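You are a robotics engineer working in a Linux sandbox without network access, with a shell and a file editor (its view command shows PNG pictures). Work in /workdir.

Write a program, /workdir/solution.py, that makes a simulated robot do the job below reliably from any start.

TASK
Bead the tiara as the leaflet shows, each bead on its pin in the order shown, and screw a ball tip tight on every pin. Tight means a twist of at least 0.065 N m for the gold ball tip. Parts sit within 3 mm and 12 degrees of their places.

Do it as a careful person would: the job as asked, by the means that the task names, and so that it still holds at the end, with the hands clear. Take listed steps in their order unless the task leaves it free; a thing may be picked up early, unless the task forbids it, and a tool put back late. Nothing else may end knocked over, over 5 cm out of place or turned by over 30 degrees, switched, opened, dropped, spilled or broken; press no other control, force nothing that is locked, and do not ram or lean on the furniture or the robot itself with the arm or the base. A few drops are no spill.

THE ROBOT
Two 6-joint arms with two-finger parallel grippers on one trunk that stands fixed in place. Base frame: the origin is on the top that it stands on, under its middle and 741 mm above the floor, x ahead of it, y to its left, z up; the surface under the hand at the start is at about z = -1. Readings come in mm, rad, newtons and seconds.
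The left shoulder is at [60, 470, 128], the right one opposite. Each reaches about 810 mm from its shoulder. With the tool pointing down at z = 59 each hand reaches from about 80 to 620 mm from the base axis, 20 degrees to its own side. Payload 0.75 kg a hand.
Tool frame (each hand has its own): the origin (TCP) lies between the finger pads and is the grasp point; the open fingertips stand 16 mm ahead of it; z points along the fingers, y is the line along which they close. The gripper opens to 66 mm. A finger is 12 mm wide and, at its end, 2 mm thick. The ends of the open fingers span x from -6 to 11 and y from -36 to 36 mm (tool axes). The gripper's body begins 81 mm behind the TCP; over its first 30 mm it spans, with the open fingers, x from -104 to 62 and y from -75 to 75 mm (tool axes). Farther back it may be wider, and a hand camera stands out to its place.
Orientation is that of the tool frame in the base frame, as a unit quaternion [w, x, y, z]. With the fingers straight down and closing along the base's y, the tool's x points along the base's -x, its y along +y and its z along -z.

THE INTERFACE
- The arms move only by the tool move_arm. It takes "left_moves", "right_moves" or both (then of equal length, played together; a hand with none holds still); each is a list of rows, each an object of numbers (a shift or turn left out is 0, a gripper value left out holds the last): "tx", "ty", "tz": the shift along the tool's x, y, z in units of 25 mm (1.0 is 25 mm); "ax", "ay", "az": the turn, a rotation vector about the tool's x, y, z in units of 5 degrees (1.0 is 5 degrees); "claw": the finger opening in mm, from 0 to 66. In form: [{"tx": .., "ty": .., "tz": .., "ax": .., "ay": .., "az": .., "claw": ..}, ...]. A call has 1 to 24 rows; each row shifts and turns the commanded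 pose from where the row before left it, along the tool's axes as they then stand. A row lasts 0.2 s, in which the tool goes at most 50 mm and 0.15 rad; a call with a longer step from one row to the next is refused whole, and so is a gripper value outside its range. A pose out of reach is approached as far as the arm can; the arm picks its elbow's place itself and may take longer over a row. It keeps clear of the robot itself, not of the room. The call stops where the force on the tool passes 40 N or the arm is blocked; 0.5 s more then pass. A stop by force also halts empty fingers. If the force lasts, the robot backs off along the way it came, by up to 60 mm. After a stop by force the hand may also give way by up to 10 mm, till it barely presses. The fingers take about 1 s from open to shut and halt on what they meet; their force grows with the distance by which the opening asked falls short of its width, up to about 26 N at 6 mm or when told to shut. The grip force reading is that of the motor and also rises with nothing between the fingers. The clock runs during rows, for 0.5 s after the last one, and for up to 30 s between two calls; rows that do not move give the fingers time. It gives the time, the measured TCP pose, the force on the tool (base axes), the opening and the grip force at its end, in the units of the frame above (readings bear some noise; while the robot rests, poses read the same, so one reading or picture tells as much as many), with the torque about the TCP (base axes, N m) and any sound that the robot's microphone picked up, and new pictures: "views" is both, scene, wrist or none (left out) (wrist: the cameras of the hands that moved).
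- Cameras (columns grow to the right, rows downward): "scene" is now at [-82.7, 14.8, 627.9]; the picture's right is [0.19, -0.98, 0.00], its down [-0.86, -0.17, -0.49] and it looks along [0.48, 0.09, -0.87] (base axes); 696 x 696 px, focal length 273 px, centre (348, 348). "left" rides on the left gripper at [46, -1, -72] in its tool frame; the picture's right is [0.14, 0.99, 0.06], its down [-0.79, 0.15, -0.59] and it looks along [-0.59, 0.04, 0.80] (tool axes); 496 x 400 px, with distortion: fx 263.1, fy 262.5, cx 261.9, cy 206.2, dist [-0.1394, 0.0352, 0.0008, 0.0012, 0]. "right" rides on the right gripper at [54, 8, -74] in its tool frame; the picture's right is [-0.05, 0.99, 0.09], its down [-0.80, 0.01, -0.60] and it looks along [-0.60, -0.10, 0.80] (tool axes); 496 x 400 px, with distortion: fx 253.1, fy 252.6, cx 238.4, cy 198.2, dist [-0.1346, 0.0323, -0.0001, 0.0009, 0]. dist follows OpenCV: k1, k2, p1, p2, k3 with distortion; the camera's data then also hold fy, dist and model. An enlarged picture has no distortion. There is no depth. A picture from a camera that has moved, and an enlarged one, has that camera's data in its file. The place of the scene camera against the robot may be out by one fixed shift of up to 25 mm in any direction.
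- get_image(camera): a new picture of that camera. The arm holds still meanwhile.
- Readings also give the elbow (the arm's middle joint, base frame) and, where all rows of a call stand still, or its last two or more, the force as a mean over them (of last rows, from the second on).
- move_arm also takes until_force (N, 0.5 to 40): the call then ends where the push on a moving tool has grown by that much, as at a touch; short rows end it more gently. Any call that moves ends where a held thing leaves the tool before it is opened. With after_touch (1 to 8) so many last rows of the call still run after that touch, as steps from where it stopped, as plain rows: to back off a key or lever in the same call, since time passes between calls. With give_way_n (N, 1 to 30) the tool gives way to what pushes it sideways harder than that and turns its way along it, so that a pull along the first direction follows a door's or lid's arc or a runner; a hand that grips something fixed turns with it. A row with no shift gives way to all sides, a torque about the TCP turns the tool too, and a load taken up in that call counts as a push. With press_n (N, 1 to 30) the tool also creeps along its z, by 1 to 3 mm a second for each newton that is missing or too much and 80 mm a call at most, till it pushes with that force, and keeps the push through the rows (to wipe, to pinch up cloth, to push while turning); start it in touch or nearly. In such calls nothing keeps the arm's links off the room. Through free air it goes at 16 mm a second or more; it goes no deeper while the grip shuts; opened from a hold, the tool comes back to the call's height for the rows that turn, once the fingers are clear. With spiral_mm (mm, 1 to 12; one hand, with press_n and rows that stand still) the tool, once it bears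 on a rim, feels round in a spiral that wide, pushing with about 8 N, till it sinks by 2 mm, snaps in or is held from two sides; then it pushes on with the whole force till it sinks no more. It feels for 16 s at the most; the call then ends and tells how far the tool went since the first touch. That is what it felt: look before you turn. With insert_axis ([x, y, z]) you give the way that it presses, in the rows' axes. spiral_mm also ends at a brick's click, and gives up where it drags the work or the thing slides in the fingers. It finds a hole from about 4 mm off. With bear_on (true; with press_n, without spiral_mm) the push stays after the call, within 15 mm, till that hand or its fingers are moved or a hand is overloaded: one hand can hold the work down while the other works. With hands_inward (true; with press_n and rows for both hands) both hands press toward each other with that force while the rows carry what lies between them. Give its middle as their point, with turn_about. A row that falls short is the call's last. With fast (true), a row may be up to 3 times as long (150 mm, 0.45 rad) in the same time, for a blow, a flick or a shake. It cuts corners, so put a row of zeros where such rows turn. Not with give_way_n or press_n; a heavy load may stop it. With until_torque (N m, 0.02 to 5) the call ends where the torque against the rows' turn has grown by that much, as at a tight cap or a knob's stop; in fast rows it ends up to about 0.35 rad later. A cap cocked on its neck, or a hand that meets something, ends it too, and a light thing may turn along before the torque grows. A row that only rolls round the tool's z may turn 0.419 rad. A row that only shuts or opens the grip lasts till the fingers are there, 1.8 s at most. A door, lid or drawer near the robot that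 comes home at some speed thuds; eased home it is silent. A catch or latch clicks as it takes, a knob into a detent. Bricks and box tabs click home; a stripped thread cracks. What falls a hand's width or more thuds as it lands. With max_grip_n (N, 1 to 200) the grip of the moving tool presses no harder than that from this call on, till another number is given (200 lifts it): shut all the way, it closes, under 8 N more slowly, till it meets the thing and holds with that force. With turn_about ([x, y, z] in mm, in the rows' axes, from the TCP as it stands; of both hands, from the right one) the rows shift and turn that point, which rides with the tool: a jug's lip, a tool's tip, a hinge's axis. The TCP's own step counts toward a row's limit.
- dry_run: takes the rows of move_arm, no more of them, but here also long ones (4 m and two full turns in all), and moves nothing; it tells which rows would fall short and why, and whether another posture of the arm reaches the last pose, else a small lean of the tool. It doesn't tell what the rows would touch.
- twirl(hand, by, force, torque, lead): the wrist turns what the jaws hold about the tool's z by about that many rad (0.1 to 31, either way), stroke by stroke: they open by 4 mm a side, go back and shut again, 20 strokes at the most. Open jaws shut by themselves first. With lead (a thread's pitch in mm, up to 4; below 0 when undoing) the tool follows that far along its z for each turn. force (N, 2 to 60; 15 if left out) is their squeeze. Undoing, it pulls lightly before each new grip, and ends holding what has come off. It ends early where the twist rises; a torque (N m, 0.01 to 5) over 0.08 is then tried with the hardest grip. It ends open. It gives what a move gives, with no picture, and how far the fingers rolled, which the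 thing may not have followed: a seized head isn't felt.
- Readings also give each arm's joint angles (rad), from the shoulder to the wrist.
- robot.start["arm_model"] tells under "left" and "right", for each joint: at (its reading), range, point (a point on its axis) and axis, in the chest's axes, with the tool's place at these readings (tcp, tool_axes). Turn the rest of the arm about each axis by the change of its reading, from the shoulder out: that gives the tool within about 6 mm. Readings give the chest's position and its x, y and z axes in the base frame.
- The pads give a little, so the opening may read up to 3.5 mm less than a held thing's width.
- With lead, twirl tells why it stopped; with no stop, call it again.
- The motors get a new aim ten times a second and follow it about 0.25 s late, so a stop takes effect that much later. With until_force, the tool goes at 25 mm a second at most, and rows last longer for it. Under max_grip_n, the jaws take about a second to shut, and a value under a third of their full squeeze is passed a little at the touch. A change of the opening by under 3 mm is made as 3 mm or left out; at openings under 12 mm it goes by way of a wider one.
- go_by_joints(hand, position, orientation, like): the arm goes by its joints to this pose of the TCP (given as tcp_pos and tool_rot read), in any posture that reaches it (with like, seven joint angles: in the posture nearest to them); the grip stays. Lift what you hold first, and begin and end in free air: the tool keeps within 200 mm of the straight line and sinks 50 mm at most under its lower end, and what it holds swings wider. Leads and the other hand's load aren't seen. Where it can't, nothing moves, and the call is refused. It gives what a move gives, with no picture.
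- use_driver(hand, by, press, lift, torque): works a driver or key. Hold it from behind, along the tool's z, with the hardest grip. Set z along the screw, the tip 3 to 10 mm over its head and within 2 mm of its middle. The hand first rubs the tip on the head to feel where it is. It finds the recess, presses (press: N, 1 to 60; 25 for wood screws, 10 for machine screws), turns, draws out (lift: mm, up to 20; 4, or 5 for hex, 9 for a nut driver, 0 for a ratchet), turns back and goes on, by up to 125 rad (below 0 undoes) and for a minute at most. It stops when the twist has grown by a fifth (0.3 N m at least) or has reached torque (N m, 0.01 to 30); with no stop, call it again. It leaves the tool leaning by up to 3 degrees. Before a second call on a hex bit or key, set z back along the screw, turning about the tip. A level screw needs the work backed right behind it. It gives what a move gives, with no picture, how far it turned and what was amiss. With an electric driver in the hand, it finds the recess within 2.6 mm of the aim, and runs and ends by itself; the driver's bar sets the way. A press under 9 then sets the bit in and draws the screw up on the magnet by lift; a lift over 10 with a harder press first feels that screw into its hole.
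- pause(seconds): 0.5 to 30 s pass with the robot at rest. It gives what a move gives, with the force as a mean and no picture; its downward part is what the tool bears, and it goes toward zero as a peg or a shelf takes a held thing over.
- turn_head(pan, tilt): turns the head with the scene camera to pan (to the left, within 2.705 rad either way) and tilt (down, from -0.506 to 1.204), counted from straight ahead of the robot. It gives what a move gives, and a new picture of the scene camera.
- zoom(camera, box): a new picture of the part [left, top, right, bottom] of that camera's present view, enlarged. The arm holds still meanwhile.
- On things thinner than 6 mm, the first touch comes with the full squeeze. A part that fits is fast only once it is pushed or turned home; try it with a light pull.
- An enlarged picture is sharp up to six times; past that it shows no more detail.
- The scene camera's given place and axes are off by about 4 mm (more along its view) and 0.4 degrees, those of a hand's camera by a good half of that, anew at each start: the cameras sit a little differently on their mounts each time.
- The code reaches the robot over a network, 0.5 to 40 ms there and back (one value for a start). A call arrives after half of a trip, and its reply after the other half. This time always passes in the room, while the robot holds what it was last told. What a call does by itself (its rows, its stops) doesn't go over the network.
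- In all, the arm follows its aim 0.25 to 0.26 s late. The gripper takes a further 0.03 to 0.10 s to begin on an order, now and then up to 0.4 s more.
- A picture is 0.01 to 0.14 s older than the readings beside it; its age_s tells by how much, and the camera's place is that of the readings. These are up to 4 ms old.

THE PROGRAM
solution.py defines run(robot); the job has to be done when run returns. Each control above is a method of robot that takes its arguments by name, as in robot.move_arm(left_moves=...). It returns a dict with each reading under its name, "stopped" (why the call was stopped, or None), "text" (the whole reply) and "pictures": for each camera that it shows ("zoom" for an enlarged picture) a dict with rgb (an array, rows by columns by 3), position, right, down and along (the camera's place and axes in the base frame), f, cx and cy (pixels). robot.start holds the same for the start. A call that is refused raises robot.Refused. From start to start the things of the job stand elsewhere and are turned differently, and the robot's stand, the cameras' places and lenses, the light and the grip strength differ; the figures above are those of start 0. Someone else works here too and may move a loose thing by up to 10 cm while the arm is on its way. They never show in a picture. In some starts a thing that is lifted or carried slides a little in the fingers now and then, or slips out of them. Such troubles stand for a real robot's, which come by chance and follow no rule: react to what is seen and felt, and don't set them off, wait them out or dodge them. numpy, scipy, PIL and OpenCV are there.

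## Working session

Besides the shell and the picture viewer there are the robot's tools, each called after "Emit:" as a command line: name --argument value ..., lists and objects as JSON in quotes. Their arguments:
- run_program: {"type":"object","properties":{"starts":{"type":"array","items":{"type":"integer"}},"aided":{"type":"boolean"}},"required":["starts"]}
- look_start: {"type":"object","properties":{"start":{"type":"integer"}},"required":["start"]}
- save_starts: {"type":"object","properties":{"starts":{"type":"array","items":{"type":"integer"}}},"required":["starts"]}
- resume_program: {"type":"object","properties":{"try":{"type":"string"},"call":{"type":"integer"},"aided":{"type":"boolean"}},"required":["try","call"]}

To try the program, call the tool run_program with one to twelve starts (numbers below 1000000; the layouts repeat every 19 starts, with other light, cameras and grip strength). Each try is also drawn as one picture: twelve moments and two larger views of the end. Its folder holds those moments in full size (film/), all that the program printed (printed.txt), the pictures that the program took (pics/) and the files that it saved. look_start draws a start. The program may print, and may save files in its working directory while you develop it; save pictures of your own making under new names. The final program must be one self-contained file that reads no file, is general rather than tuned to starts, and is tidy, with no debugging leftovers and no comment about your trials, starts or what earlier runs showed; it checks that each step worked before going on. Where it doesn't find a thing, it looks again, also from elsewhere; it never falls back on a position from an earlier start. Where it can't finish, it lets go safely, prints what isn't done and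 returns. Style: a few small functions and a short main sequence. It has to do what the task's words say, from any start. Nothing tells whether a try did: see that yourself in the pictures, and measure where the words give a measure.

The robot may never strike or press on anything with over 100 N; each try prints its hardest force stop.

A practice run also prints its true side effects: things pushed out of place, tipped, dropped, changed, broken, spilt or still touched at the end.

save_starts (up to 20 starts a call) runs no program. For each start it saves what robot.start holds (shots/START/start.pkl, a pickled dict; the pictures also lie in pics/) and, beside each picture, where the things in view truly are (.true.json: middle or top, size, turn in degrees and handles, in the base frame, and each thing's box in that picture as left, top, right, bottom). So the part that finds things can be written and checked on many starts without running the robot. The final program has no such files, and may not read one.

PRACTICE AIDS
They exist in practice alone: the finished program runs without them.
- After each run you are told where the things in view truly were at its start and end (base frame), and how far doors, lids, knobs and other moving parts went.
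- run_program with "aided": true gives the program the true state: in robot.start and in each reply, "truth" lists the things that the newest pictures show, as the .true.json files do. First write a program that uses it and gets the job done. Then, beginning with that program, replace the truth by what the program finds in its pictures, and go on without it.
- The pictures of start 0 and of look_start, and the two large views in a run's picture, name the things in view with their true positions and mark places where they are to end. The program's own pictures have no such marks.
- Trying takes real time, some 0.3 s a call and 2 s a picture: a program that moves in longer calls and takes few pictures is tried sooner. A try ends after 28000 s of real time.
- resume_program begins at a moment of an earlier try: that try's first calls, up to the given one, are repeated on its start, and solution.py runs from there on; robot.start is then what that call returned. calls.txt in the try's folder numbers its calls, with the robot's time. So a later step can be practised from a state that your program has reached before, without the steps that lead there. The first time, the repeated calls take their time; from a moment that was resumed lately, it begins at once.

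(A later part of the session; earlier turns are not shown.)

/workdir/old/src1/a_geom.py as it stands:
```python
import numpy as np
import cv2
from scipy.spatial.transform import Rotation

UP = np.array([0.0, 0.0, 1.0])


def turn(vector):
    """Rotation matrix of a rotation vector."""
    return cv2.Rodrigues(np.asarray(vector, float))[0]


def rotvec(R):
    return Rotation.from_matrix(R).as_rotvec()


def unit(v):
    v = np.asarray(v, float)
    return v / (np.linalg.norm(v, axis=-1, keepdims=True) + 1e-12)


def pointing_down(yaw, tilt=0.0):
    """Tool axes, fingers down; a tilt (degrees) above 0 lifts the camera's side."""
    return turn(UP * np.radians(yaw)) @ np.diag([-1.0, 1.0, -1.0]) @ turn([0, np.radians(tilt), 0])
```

```bash
cd /workdir; ls; ls src old runs; wc -l src/*.py; cat src/a_geom.py src/b_view.py
```

```text
an2.py
an4.py
an5.py
an6.py
cal_finger.py
cal_parts.py
cal_t2.py
cal_tiara.py
data.py
dev.py
e1.py
e10.py
e11.py
e2.py
e3.py
e4.py
e5.py
e6.py
e7.py
e8.py
e9.py
fit2.pkl
mont.py
old
pics
runs
shots
solution.py
src
start0
t1.py
t2.py
truths.txt
xl.py
xlib.py
old:
b_arm_old.py
src1

runs:
002_start13
003_start0
004_start0
004_start1
005_start2
006_start13
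006_start18
007_start13
008_start1
009_start1
009_start3
009_start7
010_start8
011_start2
012_start2
013_start19
013_start20
013_start21
013_start22
014_start23
014_start24
014_start25
014_start26
014_start27
014_start28
014_start29
014_start30
015_start31
015_start32
015_start33
015_start34
015_start35
015_start36
015_start37

src:
a_geom.py
b_view.py
c_things.py
d_arm.py
   82 src/a_geom.py
  126 src/b_view.py
  113 src/c_things.py
  133 src/d_arm.py
  454 total
"""Bead the tiara as its leaflet shows and screw a ball tip tight on every pin."""
from itertools import product

import cv2
import numpy as np
from scipy.optimize import least_squares
from scipy.spatial.transform import Rotation

UP = np.array([0.0, 0.0, 1.0])


class Setback(Exception):
    """A step did not work out."""


# ---------------------------------------------------------------- geometry (mm, rad)

def turn(vector):
    return cv2.Rodrigues(np.asarray(vector, float))[0]


def rotvec(R):
    return Rotation.from_matrix(R).as_rotvec()


def length(v):
    return np.linalg.norm(v, axis=-1)


def unit(v):
    return np.asarray(v, float) / (length(v)[..., None] + 1e-12)


def level(degrees):
    """Horizontal direction at an angle from x."""
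    return np.array([np.cos(np.radians(degrees)), np.sin(np.radians(degrees)), 0.0])


def standing(axis):
    """Axes whose z is the given direction."""
    z = unit(axis)
    x = unit(np.cross([0, 1, 0] if abs(z[1]) < 0.8 else [1, 0, 0], z))
    return np.array([x, np.cross(z, x), z]).T


def pointing_down(yaw, tilt=0.0):
    """Tool axes, fingers down (degrees); a tilt above 0 lifts the camera's side."""
    return turn(UP * np.radians(yaw)) @ np.diag([-1.0, 1.0, -1.0]) @ turn([0, np.radians(tilt), 0])


def lathe(profile, sides=32):
    """Corners of a solid of revolution about z, from its (radius, height) pairs."""
    a = np.arange(sides) * 2 * np.pi / sides
    return np.vstack([np.c_[r * np.cos(a), r * np.sin(a), np.full(sides, z)] for r, z in profile])


def block(*spans, spacing=1e3):
    """Points that fill a box."""
    return np.array(list(product(*[np.linspace(a, b, 2 + int(abs(b - a) / spacing)) for a, b in spans])))


class Pose:
    """Place and axes of a rigid thing."""

    def __init__(self, p, R=np.eye(3)):
        self.p, self.R = np.array(p, float), R

    def __call__(self, points):
        return np.asarray(points, float) @ self.R.T + self.p

    def __mul__(self, other):
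        return Pose(self(other.p), self.R @ other.R)

    def inverse(self):
        return Pose(-self.R.T @ self.p, self.R.T)

    def moved(self, shift, twist=(0, 0, 0)):
        return Pose(self.p + shift, turn(twist) @ self.R)

    @property
    def axis(self):
        return self.R[:, 2]


# ---------------------------------------------------------------- pictures

def contrast(jump, tint):
    """How well a jump in log colour suits an edge; tint weighs red, green, blue and any change."""
    return jump @ np.array(tint[:3], np.float32) + tint[3] * length(jump)


def camera_of(picture):
    return Pose(picture["position"], turn(rotvec(np.array([picture[k] for k in ("right", "down", "along")]).T)))


def enlarge(robot, name, lens, camera, point, radius):
    """A view of what lies within a radius of a point, from a camera with the given lens and pose."""
    x, y, depth = camera.inverse()(point)
    at, (k1, k2) = np.array([x, y]) / depth, lens.get("dist", (0, 0))[:2]
    size, spread = np.array(lens["rgb"].shape[1::-1]), min(at @ at, 2.0)
    half = size / 2 / np.clip(size[1] / 2 * depth / (lens["f"] * radius), 1.02, 6)
    middle = np.clip(at * (1 + k1 * spread + k2 * spread ** 2) * lens["f"] + [lens["cx"], lens["cy"]], half, size - half)
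    return View(robot.zoom(camera=name, box=np.r_[middle - half, middle + half].tolist())["pictures"]["zoom"], camera)


class View:
    """A picture without distortion, and the pose of its camera."""

    def __init__(self, picture, camera):
        self.camera, self.f, self.centre = camera, picture["f"], np.array([picture["cx"], picture["cy"]]) - 0.5
        self.log = cv2.GaussianBlur(np.log(picture["rgb"].astype(np.float32) + 15), (0, 0), 0.8)
        self.hidden = np.zeros(self.log.shape[:2], np.uint8)

    def project(self, points):
        c = (points - self.camera.p) @ self.camera.R
        return c[..., :2] / np.maximum(c[..., 2:], 1.0) * self.f + self.centre

    def at_height(self, pixel, z):
        ray = self.camera.R @ np.r_[(pixel - self.centre) / self.f, 1.0]
        return self.camera.p + ray * (z - self.camera.p[2]) / min(ray[2], -1e-3)

    def px_per_mm(self, point):
        return self.f / max((point - self.camera.p) @ self.camera.axis, 1.0)

    def sample(self, image, pixels):
        flat = pixels.astype(np.float32).reshape(len(pixels), -1, 2)
        out = cv2.remap(image, flat[..., 0], flat[..., 1], cv2.INTER_LINEAR, borderMode=cv2.BORDER_REPLICATE)
        return out.reshape(pixels.shape[:-1] + image.shape[2:])

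    def shows(self, pixels, margin=2):
        return ((pixels > margin) & (pixels < np.array(self.hidden.shape[::-1]) - 1 - margin)).all(-1)

    def cover(self, mask, solid):
        hull = cv2.convexHull(np.clip(self.project(solid), -9000, 9000).astype(np.float32))
        cv2.fillConvexPoly(mask, np.round(hull * 8).astype(np.int32), 255, shift=3)

    def hide(self, solids):
        """Mark convex solids as blocking the sight."""
        mask = np.zeros_like(self.hidden)
        for solid in solids:
            self.cover(mask, solid)
        self.hidden |= cv2.dilate(mask, np.ones((5, 5), np.uint8))

    def outline(self, solids, covers=()):
        """Points on the free silhouette of convex solids, with their outward normals in the picture."""
        mask, points, normals = self.hidden.copy(), [], []
        for solid in [*solids, *covers]:
            self.cover(mask, solid)
        for solid in solids:
            pixels = self.project(solid)
            ring = cv2.convexHull(pixels.astype(np.float32), returnPoints=False)[:, 0]
            ring = np.r_[ring, ring[0]]
            sides = np.diff(pixels[ring], axis=0)
            run = np.r_[0, np.cumsum(length(sides))]
            count = int(np.clip(run[-1] / 4, 12, 160))
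            at = (np.arange(count) + 0.5) * run[-1] / count
            points.append(np.array([np.interp(at, run, solid[ring, k]) for k in range(3)]).T)
            normals.append(unit(sides[np.searchsorted(run, at) - 1][:, ::-1] * [1, -1]))
        points, normals = np.vstack(points), np.vstack(normals)
        pixels = self.project(points)
        free = self.shows(pixels) & (self.sample(mask, pixels + 2.5 * normals) == 0)
        return points[free], normals[free]

    def edges(self, pixels, normals, reach, tint):
        """For each outline point the offset of the best edge along its normal, and that edge's strength."""
        steps = np.arange(-np.ceil(reach) - 2, np.ceil(reach) + 2.5, 0.5)
        colours = self.sample(self.log, pixels[:, None] + normals[:, None] * steps[:, None])
        strength, steps = np.maximum(contrast(colours[:, :-4] - colours[:, 4:], tint), 0), steps[2:-2]
        peak = (strength[:, 1:-1] >= strength[:, :-2]) & (strength[:, 1:-1] >= strength[:, 2:])
        liking = np.sqrt(strength[:, 1:-1]) * peak * np.exp(-0.5 * (steps[1:-1] / reach) ** 2)
        best, each = liking.argmax(1) + 1, np.arange(len(pixels))
        a, b, c = (strength[each, best + k] for k in (-1, 0, 1))
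        return steps[best] + 0.25 * np.clip((a - c) / (a - 2 * b + c - 1e-6), -1, 1), b * (liking.max(1) > 0)

    def fit(self, thing, pose, reaches, doubt):
        """Move a thing's pose till its outline lies on edges; also tells the share of it that does.

        reaches are search widths in px; doubt is how far the pose may be out along and about x, y and z.
        """
        total, stiffness, share = np.zeros(6), np.diag(1 / np.square(doubt)), 0.0
        for reach in reaches:
            points, normals = thing.outline(self, pose)
            if len(points) < 10:
                return pose, 0.0
            miss, strength = self.edges(self.project(points), normals, reach, thing.tint)
            c = self.camera.inverse()(points)
            slope = np.c_[normals, -(normals * c[:, :2]).sum(1) / c[:, 2]] * (self.f / c[:, 2:]) @ self.camera.R.T
            J, step = np.c_[slope, np.cross(points - pose.p, slope)], np.zeros(6)
            trust = strength ** 2 / (strength ** 2 + 0.05 ** 2)
            for width in (reach, reach / 2, reach / 3):
                weight = trust / (1 + ((miss - J @ step) / width) ** 2) ** 2 / (2 + reach) ** 2
                step = np.linalg.solve(J.T @ (J * weight[:, None]) + stiffness, J.T @ (weight * miss) - stiffness @ total)
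            pose, total = pose.moved(step[:3], step[3:]), total + step
            share = np.mean(trust * np.exp(-0.5 * ((miss - J @ step) / 0.9) ** 2))
        return pose, share

    def align(self, thing, pose, reach, plane=np.eye(3)[:2]):
        """Shift a thing's pose in a plane, by up to reach mm, to where its outline matches best."""
        points, normals = thing.outline(self, pose)
        if len(points) < 10:
            return pose
        scale, thin = self.px_per_mm(pose.p), slice(None, None, len(points) // 200 + 1)
        stride = max(1.0, reach * scale / 35)
        smooth, span = cv2.GaussianBlur(self.log, (0, 0), 0.6 * stride), np.arange(-reach, reach, stride / scale)
        shifts = np.array(list(product(span, span))) @ plane
        at, across = self.project(points[thin, None] + shifts), normals[thin, None] * stride
        jump = self.sample(smooth, at - across) - self.sample(smooth, at + across)
        return pose.moved(shifts[(np.tanh(contrast(jump, thing.tint) / 0.25) * self.shows(at)).sum(0).argmax()])
```

```bash
cd /workdir; cat src/c_things.py src/d_arm.py; cat dev.py data.py mont.py
```

```text
# ---------------------------------------------------------------- shapes of the things

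GOLD = (0.6, 0.3, -0.9, 0.15)


def barrel(height, *radii):
    """Profile of a bead, from its radii between the middle and an end."""
    half = list(zip(radii, np.array([0, 0.4, 0.7, 0.9, 1]) * height / 2))
    return half + [(r, -z) for r, z in half[1:]]


# Profile about the middle, and edge tint, of each kind of part.
KINDS = {
    "purple bead": (barrel(19.1, 11, 10.6, 9.4, 7.8, 6.7), (0.2, -0.7, 0.5, 0.25)),
    "red bead": (barrel(16.1, 9, 8.6, 7.6, 6.3, 5.3), (0.7, -0.5, -0.2, 0.25)),
    "white bead": (barrel(13.1, 7.65, 7.35, 6.7, 5.6, 4.5), (0.0, 0.05, 0.25, 0.35)),
    "blue bead": (barrel(19.2, 7, 6.9, 6.55, 6.1, 5.45), (-0.7, 0.1, 0.6, 0.2)),
    "ball tip": ([(4.5, -7.7), (6.3, -5.2), (7, -2.8), (7, 1.8), (6.3, 4.4), (4.1, 6.8), (1.5, 7.7)], GOLD),
}


class Kind:
    """Shape of a bead or of a ball tip at the size of the kit."""

    def __init__(self, name, size):
        profile, self.tint = KINDS[name]
        self.name, self.is_bead, self.solid = name, name.endswith("bead"), lathe(profile) * size
        self.radius, self.height = self.solid[:, 0].max(), np.ptp(self.solid[:, 2])
        self.mouth = lathe([(3.2 * size, 0)], 24)

    def outline(self, view, pose):
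        """The silhouette, and the rim of a bead's hole where that faces the camera."""
        points, normals = view.outline([pose(self.solid)])
        facing = unit(view.camera.p - pose.p) @ pose.axis
        if not self.is_bead or abs(facing) < 0.4:
            return points, normals
        rim, outward = view.outline([pose(self.mouth + UP * np.sign(facing) * self.height / 2)])
        return np.vstack([points, rim]), np.vstack([normals, -outward])


class Pin:
    """A pin of the tiara and the kinds that are on it, from the band up."""

    def __init__(self, name, angle, top):
        self.name, self.foot, self.top, self.stack = name, -68 * level(-angle) + UP * 18.5, top, []


class Tiara:
    """The band with its pins, held round a disc in the middle of the board."""

    tint = GOLD

    def __init__(self):
        self.size, self.pose = 1.0, Pose([290, 15, 5])
        self.pins = [Pin(*pin) for pin in (("left outer", 68.1, 42.2), ("left inner", 33.9, 52.6), ("centre", 0, 91.5),
                                           ("right inner", -33.9, 52.6), ("right outer", -68.1, 42.2))]

    def point(self, pin):
        """The top end of a pin, in the tiara's axes."""
        return np.r_[pin.foot[:2], pin.top] * self.size

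    def seat(self, pin, kind, place):
        """The middle of a part that is the given place up a pin, in the tiara's axes."""
        return pin.foot * self.size + UP * (sum(below.height for below in pin.stack[:place]) + kind.height / 2)

    def outline(self, view, pose):
        eye, solids = pose.inverse()(view.camera.p) / self.size, []
        for pin in self.pins:
            rise = pin.top - pin.foot[2]
            solids += [lathe([(4.7, 0), (4.7, -3.8)], 20) + pin.foot, lathe([(1.55, 0), (1.55, rise - 2), (0.7, rise)], 12) + pin.foot]
        for angle in range(-120, 120, 8):
            wall = [(70.2, 0)] if eye @ -level(angle + 4) > 70 else []
            solids.append(np.array([-r * level(a) + UP * z for a in (angle, angle + 8) for r, z in [(65.8, 14.6), (70.2, 14.6)] + wall]))
        worn = [pose(kind.solid * 1.1 + self.seat(pin, kind, i)) for pin in self.pins for i, kind in enumerate(pin.stack)]
        return view.outline([pose(solid * self.size) for solid in solids], worn)


class Leaflet:
    """The leaning card behind the board; its pose is that of the middle of its foot."""

    tint = (0.0, 0.1, 0.4, 0.3)
    half_width, height, lean = 210, 265, 0.42

    def outline(self, view, pose):
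        corners = block((0, 0), (-self.half_width, self.half_width), (0, self.height))
        return view.outline([pose(corners + np.outer(corners[:, 2], [self.lean, 0, 0]))])


class Fingers:
    """The two fingers at an opening, in the tool's axes."""

    tint = (-0.33, -0.33, -0.33, 0.1)
    END = np.array([[8.2, 0, 15], [8.2, 1.7, 15], [-1.6, 0, 15], [-1.6, 1.7, 15]])
    ROOT = np.array([[15.4, 3, -20], [15.4, 16.5, -20], [-13.5, 3.1, -20], [-13.5, 16.5, -20]])

    def __init__(self, opening):
        self.opening = opening

    def both(self, points):
        return [(points + [0, self.opening / 2, 0]) * [1, side, 1] for side in (1, -1)]

    def cut(self, z):
        return self.END + (self.ROOT - self.END) * (15 - z) / 35

    def solids(self):
        return self.both(np.vstack([self.END, self.cut(-55)])) + self.both(block((-24, 32), (5, 45), (-36, -55)))

    def outline(self, view, pose):
        points, normals = view.outline([pose(solid) for solid in self.both(np.vstack([self.END, self.ROOT]))])
        near_end = pose.inverse()(points)[:, 2] > -12
        return points[near_end], normals[near_end]


# ---------------------------------------------------------------- the arms

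SIX = [0, 1, 3, 4, 5, 6]


class Chain:
    """Kinematics of one arm whose joints read short by the given offsets."""

    def __init__(self, start, side, offsets=0.0):
        model, chest = start["arm_model"][side], UP * start["chest position"][2]
        self.at, self.limits = np.array(model["at"])[SIX] - offsets, np.array(model["range"])[SIX]
        self.points, self.axes = np.array(model["point"])[SIX] + chest, unit(np.array(model["axis"])[SIX])
        self.tool = Pose(model["tcp"] + chest, turn(rotvec(np.array(model["tool_axes"]).T)))
        self.shoulder = self.points[1]

    def forward(self, q):
        """The tool's pose and its Jacobian."""
        R, shift, axes, points = np.eye(3), np.zeros(3), [], []
        for axis, point, angle in zip(self.axes, self.points, q - self.at):
            axes.append(R @ axis)
            points.append(R @ point + shift)
            R = R @ turn(axis * angle)
            shift = points[-1] - R @ point
        tool, axes = Pose(shift, R) * self.tool, np.array(axes)
        return tool, np.vstack([np.cross(axes, tool.p - np.array(points)).T, axes.T])

    def pose(self, q):
        return self.forward(q)[0]

    def inverse(self, goal):
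        """Joint angles for a pose of the tool, or None where it lies out of easy reach."""
        wrist, home = goal.p - goal.axis * length(self.tool.p - self.points[4]) - self.shoulder, self.points[4] - self.shoulder
        if not 200 < length(wrist) < 592:
            return None
        swing = (np.arctan2(wrist[1], wrist[0]) - np.arctan2(home[1], home[0])) * self.axes[0, 2]
        q = np.array([self.at[0] + swing, 0.2, 1.4, 0.0, 1.5, 0.0])
        between = self.pose(q).R.T @ goal.R
        q[5] = np.arctan2(between[1, 0] - between[0, 1], between[0, 0] + between[1, 1]) * np.sign(self.axes[5] @ self.tool.axis)
        for _ in range(25):
            tool, J = self.forward(q)
            step = np.linalg.solve(J, np.r_[goal.p - tool.p, rotvec(goal.R @ tool.R.T)])
            q += step * min(1, 0.4 / (abs(step).max() + 1e-12))
            if abs(step).max() < 1e-4:
                q[5] = (q[5] + np.pi) % (2 * np.pi) - np.pi
                inside = (q > self.limits[:, 0] + 0.07).all() and (q < self.limits[:, 1] - 0.07).all()
                return q if inside and q[4] > 0.4 and abs(q[3]) < 1.6 else None
        return None


class Arm:
    """One arm with its hand and camera; it moves along joint paths and allows for the joints' friction."""

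    def __init__(self, robot, side):
        self.robot, self.side, self.lens = robot, side, robot.start["pictures"][side]
        self.nominal = self.chain = Chain(robot.start, side)
        self.read(robot.start)
        self.lag, self.eye = np.zeros(6), self.tool.inverse() * camera_of(self.lens)
        self.kind = self.held = None

    @property
    def tool(self):
        return self.chain.pose(self.q)

    def read(self, reply):
        """Take the joint angles that agree best with all readings of a reply."""
        q = np.array(reply[self.side + "_joint angles"])[SIX]
        tool, J = self.nominal.forward(q)
        axes = Rotation.from_quat(np.roll(reply[self.side + "_tool_rot"], -1)).as_matrix()
        weight = 1 / np.repeat([0.15, 0.001], 3)
        miss = np.r_[reply[self.side + "_tcp_pos"] - tool.p, rotvec(axes @ tool.R.T)] * weight
        self.q = q + np.linalg.lstsq(np.vstack([J * weight[:, None], np.eye(6) / 0.0006]), np.r_[miss, np.zeros(6)], rcond=None)[0]
        self.opening, self.reply = reply[self.side + "_gripper_width"], reply

    def slack(self, q):
        """By how much the command has to lead each joint: its sag and its friction."""
        reach = length((self.nominal.pose(q).p - self.nominal.shoulder)[:2])
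        return np.array([0, 15 - 0.062 * reach, 0, 0, 0, 0]) / 1e3, np.array([1.2, 2.5 + 0.023 * reach, 6.5, 3.5, 2.5, 2]) / 1e3

    def rows(self, a, b, speed):
        """Rows of move_arm that take the command from joint angles a to b."""
        for count in range(1, 200):
            poses = [self.nominal.pose(q) for q in np.linspace(a, b, count + 1)]
            steps = [before.inverse() * after for before, after in zip(poses, poses[1:])]
            steps = np.array([np.r_[step.p / 25, np.degrees(rotvec(step.R)) / 5] for step in steps])
            if length(steps[:, :3]).max() * 25 < speed * 0.2 and length(steps[:, 3:]).max() < 1.6:
                break
        return [dict(zip(("tx", "ty", "tz", "ax", "ay", "az"), step.tolist())) for step in steps]

    def play(self, rows, **options):
        for i in range(0, len(rows), 24):
            self.read(self.robot.move_arm(**{self.side + "_moves": rows[i:i + 24]}, **options))
            if self.reply["stopped"]:
                self.lag = np.zeros(6)
                raise Setback(f"the {self.side} arm was stopped: {self.reply['stopped']}")

    def follow(self, path, speed=200, opening=None, touching=False):
        """Move through a list of joint angles; the fingers go to the given opening meanwhile."""
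        before = last = self.q
        aim, lag, rows = self.q + self.lag, self.lag, []
        for goal in path:
            sag, friction = self.slack(goal)
            way = np.where(abs(goal - last) > 8e-4, np.sign(goal - last), 0)
            lag = np.where(way != 0, sag + way * friction, lag)
            if speed < 100:
                rows, aim = rows + self.rows(aim, last + lag, 200), last + lag
            rows += self.rows(aim, goal + lag, speed)
            aim, before, last = goal + lag, last, goal
        if opening is not None:
            rows[0]["claw"] = float(opening)
        self.play(rows + [{}])
        self.lag = aim - self.q
        if not touching:
            self.lag = np.where((self.q - before) * way > 0.003, lag, np.clip(self.lag, sag - friction, sag + friction))

    def glide(self, goal, speed=50, **options):
        """Move the tool straight to a pose nearby."""
        now = self.tool
        twist, count = rotvec(goal.R @ now.R.T), 1 + int(length(goal.p - now.p) / 40)
        path = [self.chain.inverse(now.moved((goal.p - now.p) * t, twist * t)) for t in np.arange(1, count + 1) / count]
        if any(q is None or abs(q[5] - self.q[5]) > np.pi for q in path):
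            raise Setback(f"a pose is out of the {self.side} arm's reach")
        self.follow(path, speed, **options)

    def grip(self, opening, **options):
        self.play([{"claw": float(opening)}, {}], **options)

    def look(self, point, radius):
        """A view of what lies round a point, with the fingers marked as hiding."""
        view = enlarge(self.robot, self.side, self.lens, self.tool * self.eye, point, radius)
        view.hide(self.tool(solid) for solid in Fingers(self.opening).solids())
        return view
import glob,os,sys,pickle,time
for f in sorted(glob.glob('/workdir/src/*.py')): exec(compile(open(f).read(),f,'exec'))
np.set_printoptions(precision=2, suppress=True, linewidth=160)
from mont import mont
def load(n):
    p=pickle.load(open(n+'.pkl','rb')); p['rgb']=cv2.imread(n+'.png')[:,:,::-1].copy(); return p
def lv(n):
    p=load(n); v=View(p,Pose(*p['cam']) if 'cam' in p else camera_of(p)); v.pic=p; return v
class FakeRobot:
    def __init__(s,path): s.start=pickle.load(open(path,'rb'))
def draw(view,thing=None,pose=None,reach=3,k=2,crop=None,gamma=1,im=None):
    if im is None:
        im=cv2.resize(np.clip(np.exp(view.log)-15,0,255)[:,:,::-1],None,fx=k,fy=k,interpolation=cv2.INTER_CUBIC)
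        im=(255*(np.clip(im,0,255)/255.)**gamma).astype(np.uint8).copy()
    if thing is None: return im
    pts,nrm=thing.outline(view,pose); u=view.project(pts)
    if len(u):
        m,s=view.edges(u,nrm,reach,thing.tint)
        for p,a,b in zip(u,m,s): cv2.circle(im,tuple(int(round(x*16)) for x in (p+.5)*k-.5),16,(0,255,0) if abs(a)<1 and b>.05 else (255,0,255),-1,cv2.LINE_AA,4)
    if crop is not None and len(u):
        c=((u.max(0)+u.min(0))/2*k); h=(u.max(0)-u.min(0)).max()*k*crop/2
        im=cv2.getRectSubPix(im,(int(2*h),int(2*h)),(float(c[0]),float(c[1])))
    return im
from dev import *
import re
DIRS={int(d.split('start')[1])-19:d for d in glob.glob('/workdir/runs/01[345]_start*')}
def truth(n):
    T=pickle.load(open(DIRS[n]+'/T.pkl','rb'))+pickle.load(open(f'/workdir/shots/{n}/start.pkl','rb')).get('truth',[])
    for f in glob.glob(f'/workdir/shots/{n}/pics/*.true.json'):
        import json; j=json.load(open(f)); T+=j if isinstance(j,list) else j.get('things',[])
    out=[]
    for t in T:
        if not any(o['name']==t['name'] and np.linalg.norm(np.subtract(o['centre'],t['centre']))<4 for o in out): out.append(t)
    return out
def find_tiara(v,T):
    found=[]
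    for rise in(-45,0,45):
        P=v.align(T,Pose([290,15,5+rise]),170)
        found+=[v.fit(T,v.align(T,P.moved(0,UP*a),12),[4,4,3,2,2],[20,20,20,.005,.005,.05]) for a in(-.1,0,.1)]
    return max(found,key=lambda f:f[1])
SIZE={}
def setup(n):
    """views with the camera corrected by the truth"""
    f=f'/workdir/pics/setup{n}.pkl'; T=Tiara(); tr=truth(n)
    if not os.path.exists(f):
        v=lv(DIRS[n]+'/mid'); tt=[t for t in tr if 'band' in t['name']]
        T.size=tt[0]['size'][0]/141 if tt else {5:1.03,7:.955,13:.98,18:.95}[n]
        P,sh=find_tiara(v,T); shift=np.zeros(3)
        if tt: shift=np.array(tt[0]['centre'],float)+P.R[:,0]*8.5*T.size-UP*46*T.size-P.p
        else: shift=UP*({5:7,7:1,13:3,18:3}[n]-P.p[2])
        pickle.dump((T.size,P.p+shift,P.R,shift,sh),open(f,'wb'))
    T.size,p,R,shift,sh=pickle.load(open(f,'rb')); T.pose=Pose(p,R)
    V={k:lv(DIRS[n]+'/'+k) for k in['mid']+[f'tile{i}' for i in range(6)]}
    for v in V.values(): v.camera=v.camera.moved(shift)
    return T,V,tr,shift,sh
import cv2,numpy as np,sys,glob,os
def mont(files,out='/workdir/pics/a.png',cols=3,w=496,label=True):
    ims=[]
    for f in files:
        im=cv2.imread(f) if isinstance(f,str) else f
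        im=cv2.resize(im,(w,int(im.shape[0]*w/im.shape[1])),interpolation=cv2.INTER_AREA)
        if label and isinstance(f,str): cv2.putText(im,os.path.basename(f)[:-4],(3,14),0,.45,(0,255,255),1)
        ims.append(im)
    rows=[]
    for i in range(0,len(ims),cols):
        r=ims[i:i+cols]; h=max(x.shape[0] for x in r); o=np.zeros((h,w*min(cols,len(ims)),3),np.uint8)
        for j,x in enumerate(r): o[:x.shape[0],j*w:j*w+w]=x
        rows.append(o)
    cv2.imwrite(out,np.vstack(rows))
if __name__=='__main__':
    mont(sys.argv[3:],cols=int(sys.argv[1]),w=int(sys.argv[2]))
```

View /workdir/start0/pics/000_scene.png

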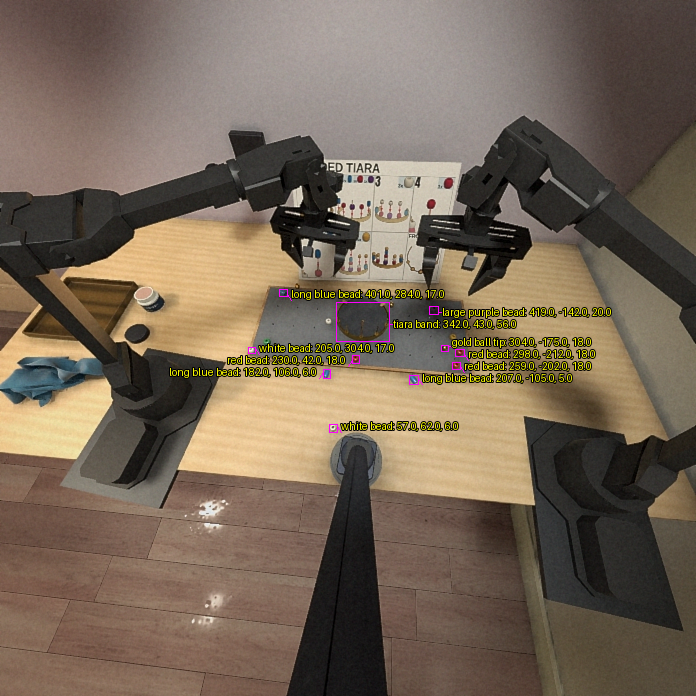

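```bash
cd /workdir; cat t2.py; cat solution.py | tail -60; cat an6.py; python3 mont.py 2 700 runs/013_start21/mid.png runs/013_start21/tile1.png runs/013_start21/tile3.png runs/013_start21/tile5.png
```

```text
exec(open('/workdir/data.py').read())
S=[setup(n) for n in range(19)]
for n,s in enumerate(S): print(n,round(s[0].size,3),s[3],round(s[4],2),end=' | ')
for h,lean in[(265,.36),(265,.42),(265,.3),(275,.36),(270,.25)]:
    out=[];ims=[]
    for n,(T,V,tr,_,_) in enumerate(S):
        v=V['mid']; L=Leaflet(); L.height,L.lean=h,lean; P0=T.pose*Pose([180,-15,-11])
        Q,s2=max((v.fit(L,v.align(L,P0.moved(0,UP*a),90),[12,8,6,4,3,2],[30,30,10,.005,.05,.1]) for a in(-.12,-.06,0,.06,.12)),key=lambda f:f[1])
        out.append([s2,np.degrees(rotvec(Q.R))[1],Q.p[2]-T.pose.p[2]]); ims.append(draw(v,L,Q,im=draw(v,T,T.pose))[:900,100:1300])
    print(h,lean,np.mean(out,0),np.std(out,0))
    if lean==.36 and h==265: mont(ims[:6],cols=3,w=600)
    a = np.arange(sides) * 2 * np.pi / sides
    return np.vstack([np.c_[r * np.cos(a), r * np.sin(a), np.full(sides, z)] for r, z in profile])


def standing(axis):
    """Axes whose z is the given direction."""
    z = unit(axis)
    x = unit(np.cross([0, 1, 0] if abs(z[1]) < 0.8 else [1, 0, 0], z))
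    return np.array([x, np.cross(z, x), z]).T

import pickle,time
np.set_printoptions(precision=2, suppress=True, linewidth=160)
def proj(pic,P):
    c=(np.atleast_2d(P)-pic['position'])@np.array([pic['right'],pic['down'],pic['along']]).T
    u=c[:,:2]/c[:,2:]
    if 'dist' in pic:
        r2=(u**2).sum(1,keepdims=True); k=pic['dist']; u=u*(1+k[0]*r2+k[1]*r2**2)
    return u*[pic['f'],pic.get('fy',pic['f'])]+[pic['cx'],pic['cy']]
def save(name,pic,**k):
    pic=dict(pic); pic.update(k)
    cv2.imwrite(name+'.png',pic['rgb'][:,:,::-1]); del pic['rgb']; pickle.dump(pic,open(name+'.pkl','wb'))
def hz(A,P,z,tool=False):
    p,R,_=A.chain.forward(A.q)
    if tool: P=p+R@np.array(P,float)
    base=dict(A.lens); C=R@A.eye_axes
    base.update(position=p+R@A.eye,right=C[:,0],down=C[:,1],along=C[:,2])
    u=proj(base,P)[0]; w,h=248/z,200/z
    u=np.clip(u,[w,h],[496-w,400-h])
    pic=A.robot.zoom(camera=A.side,box=[float(x) for x in (u[0]-w,u[1]-h,u[0]+w,u[1]+h)])['pictures']['zoom']
    pic.update(q=A.q.copy(),side=A.side,width=A.width); return pic
def sz(robot,P,z):
    u=proj(robot.start['pictures']['scene'],np.array(P,float))[0]; w=348/z; u=np.clip(u,w,696-w)
    return robot.zoom(camera='scene',box=[float(x) for x in (u[0]-w,u[1]-w,u[0]+w,u[1]+w)])['pictures']['zoom']
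def view_pose(A,P,R,dist,ang):
    d=np.array([-np.sin(np.radians(ang)),0,np.cos(np.radians(ang))])
    return np.array(P)-R@(A.eye+dist*d)
def high(A,p,R,z=175):
    for h in np.arange(max(z,p[2]),p[2]-1,-10):
        q=A.chain.inverse(np.array([p[0],p[1],h]),R)
        if q is not None: return q
def hop(A,p,R,z=175):
    p=np.array(p,float); q=A.chain.inverse(p,R)
    if q is None: return False
    p0,R0,_=A.chain.forward(A.q); a,b=high(A,p0,R0,z),high(A,p,R,z)
    A.follow([x for x in (a,b,q) if x is not None]); return True
def park(A): hop(A,[320,A.chain.points[0][1]*.98,230],pointing_down(0))
def run(robot):
    arms=[Arm(robot,s) for s in('left','right')]
    for A in arms: park(A)
    r=robot.turn_head(pan=0,tilt=1.1); cam=r['pictures']['scene']; save('wide',cam)
    T={}
    def z(P,rad):
        u=proj(cam,np.array(P,float))[0]; w=rad*cam['f']/((np.array(P)-cam['position'])@cam['along'])
        r=robot.zoom(camera='scene',box=[float(x) for x in (u[0]-w,u[1]-w,u[0]+w,u[1]+w)])
        for t in r['truth']: T[(t['name'],tuple(t['centre']))]=t
        return r['pictures']['zoom']
    for i,(x,y) in enumerate([(x,y) for x in(110,360) for y in(-280,10,300)]): save(f'tile{i}',z([x,y,0],165))
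    save('mid',z([400,15,60],380))
    pickle.dump(list(T.values()),open('T.pkl','wb'))
    robot.turn_head(pan=2.5,tilt=-.5)
from dev import *
m,items,eyes=pickle.load(open('fit2.pkl','rb')); R=FakeRobot('runs/011_start2/start.pkl'); ch={s:Chain(R.start,s) for s in('left','right')}
items=[i for i in items if i['share']>.6 and i['name'][-6] not in 'b' and not('012_' in i['name'] and 'w' not in i['name'])]
def grav(c,q):
    # lever arms of hand weight about each joint
    p,Rm,J=c.forward(q); com=p-Rm[:,2]*110
    Jc=J[:3]+np.cross(J[3:].T,com-p).T
    return -Jc[2]/300
for it in items:
    c=ch[it['side']]; p,Rm,_=c.forward(it['q']); it['T']=Pose(p,Rm).inverse()*Pose(it['p'],it['R']); it['g']=grav(c,it['q'])
names={'off':6,'grav':6,'gain':6,'toolp':3,'toolr':3,'basep':3,'baser':3}
def run(use):
    n=sum(names[k] for k in use)
    def un(x):
        d={k:np.zeros(v) for k,v in names.items()}; i=0
        for k in use: d[k]=x[i:i+names[k]]; i+=names[k]
        return d
    def res(x,full=False):
        W=Pose(x[:3]+[239,-10,11],turn(UP*(x[3]/57.3+np.radians(-6)))); s=1+x[4]/100; D={'left':un(x[5:5+n]),'right':un(x[5+n:])}; r=[]
        for it in items:
            d=D[it['side']]; c=ch[it['side']]; p,Rm,_=c.forward(it['q']+np.radians(d['off']+d['grav']*it['g']+d['gain']*(it['q']-c.at)))
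            B=Pose(c.points[1],np.eye(3)); T=B*Pose(d['basep'],turn(np.radians(d['baser'])))*B.inverse()*Pose(p,Rm)*Pose(d['toolp'],turn(np.radians(d['toolr'])))
            e=eyes[it['side']][0]; E=T*Pose(e+(it['T'].p-e)*s,it['T'].R)
            r.append(np.r_[(E([-30,0,20])-W([-30,0,20]))/.5,np.degrees(rotvec(E.R@W.R.T))/.3])
        r=np.array(r)
        if full: return r,W,s,D
        return np.r_[r.ravel(),x[:3]/.7,x[3]/.5,x[4]/3,x[5:]/4]
    o=least_squares(res,np.zeros(5+2*n),loss='soft_l1',f_scale=2); r,W,s,D=res(o.x,True)
    print(use,'median abs',np.median(abs(r),0)*([.5]*3+[.3]*3),'scale',round(s,4),W.p,o.x[3])
    for sd in D: print('   ',sd,{k:D[sd][k] for k in use})
    return r
run(['off']); run(['off','grav']); run(['off','toolp']); run(['off','grav','toolp']); run(['off','grav','toolp','toolr']); run(['off','grav','basep','baser']);run(['off','grav','gain']); r=run(['off','grav','gain','toolp','toolr','basep','baser'])
```

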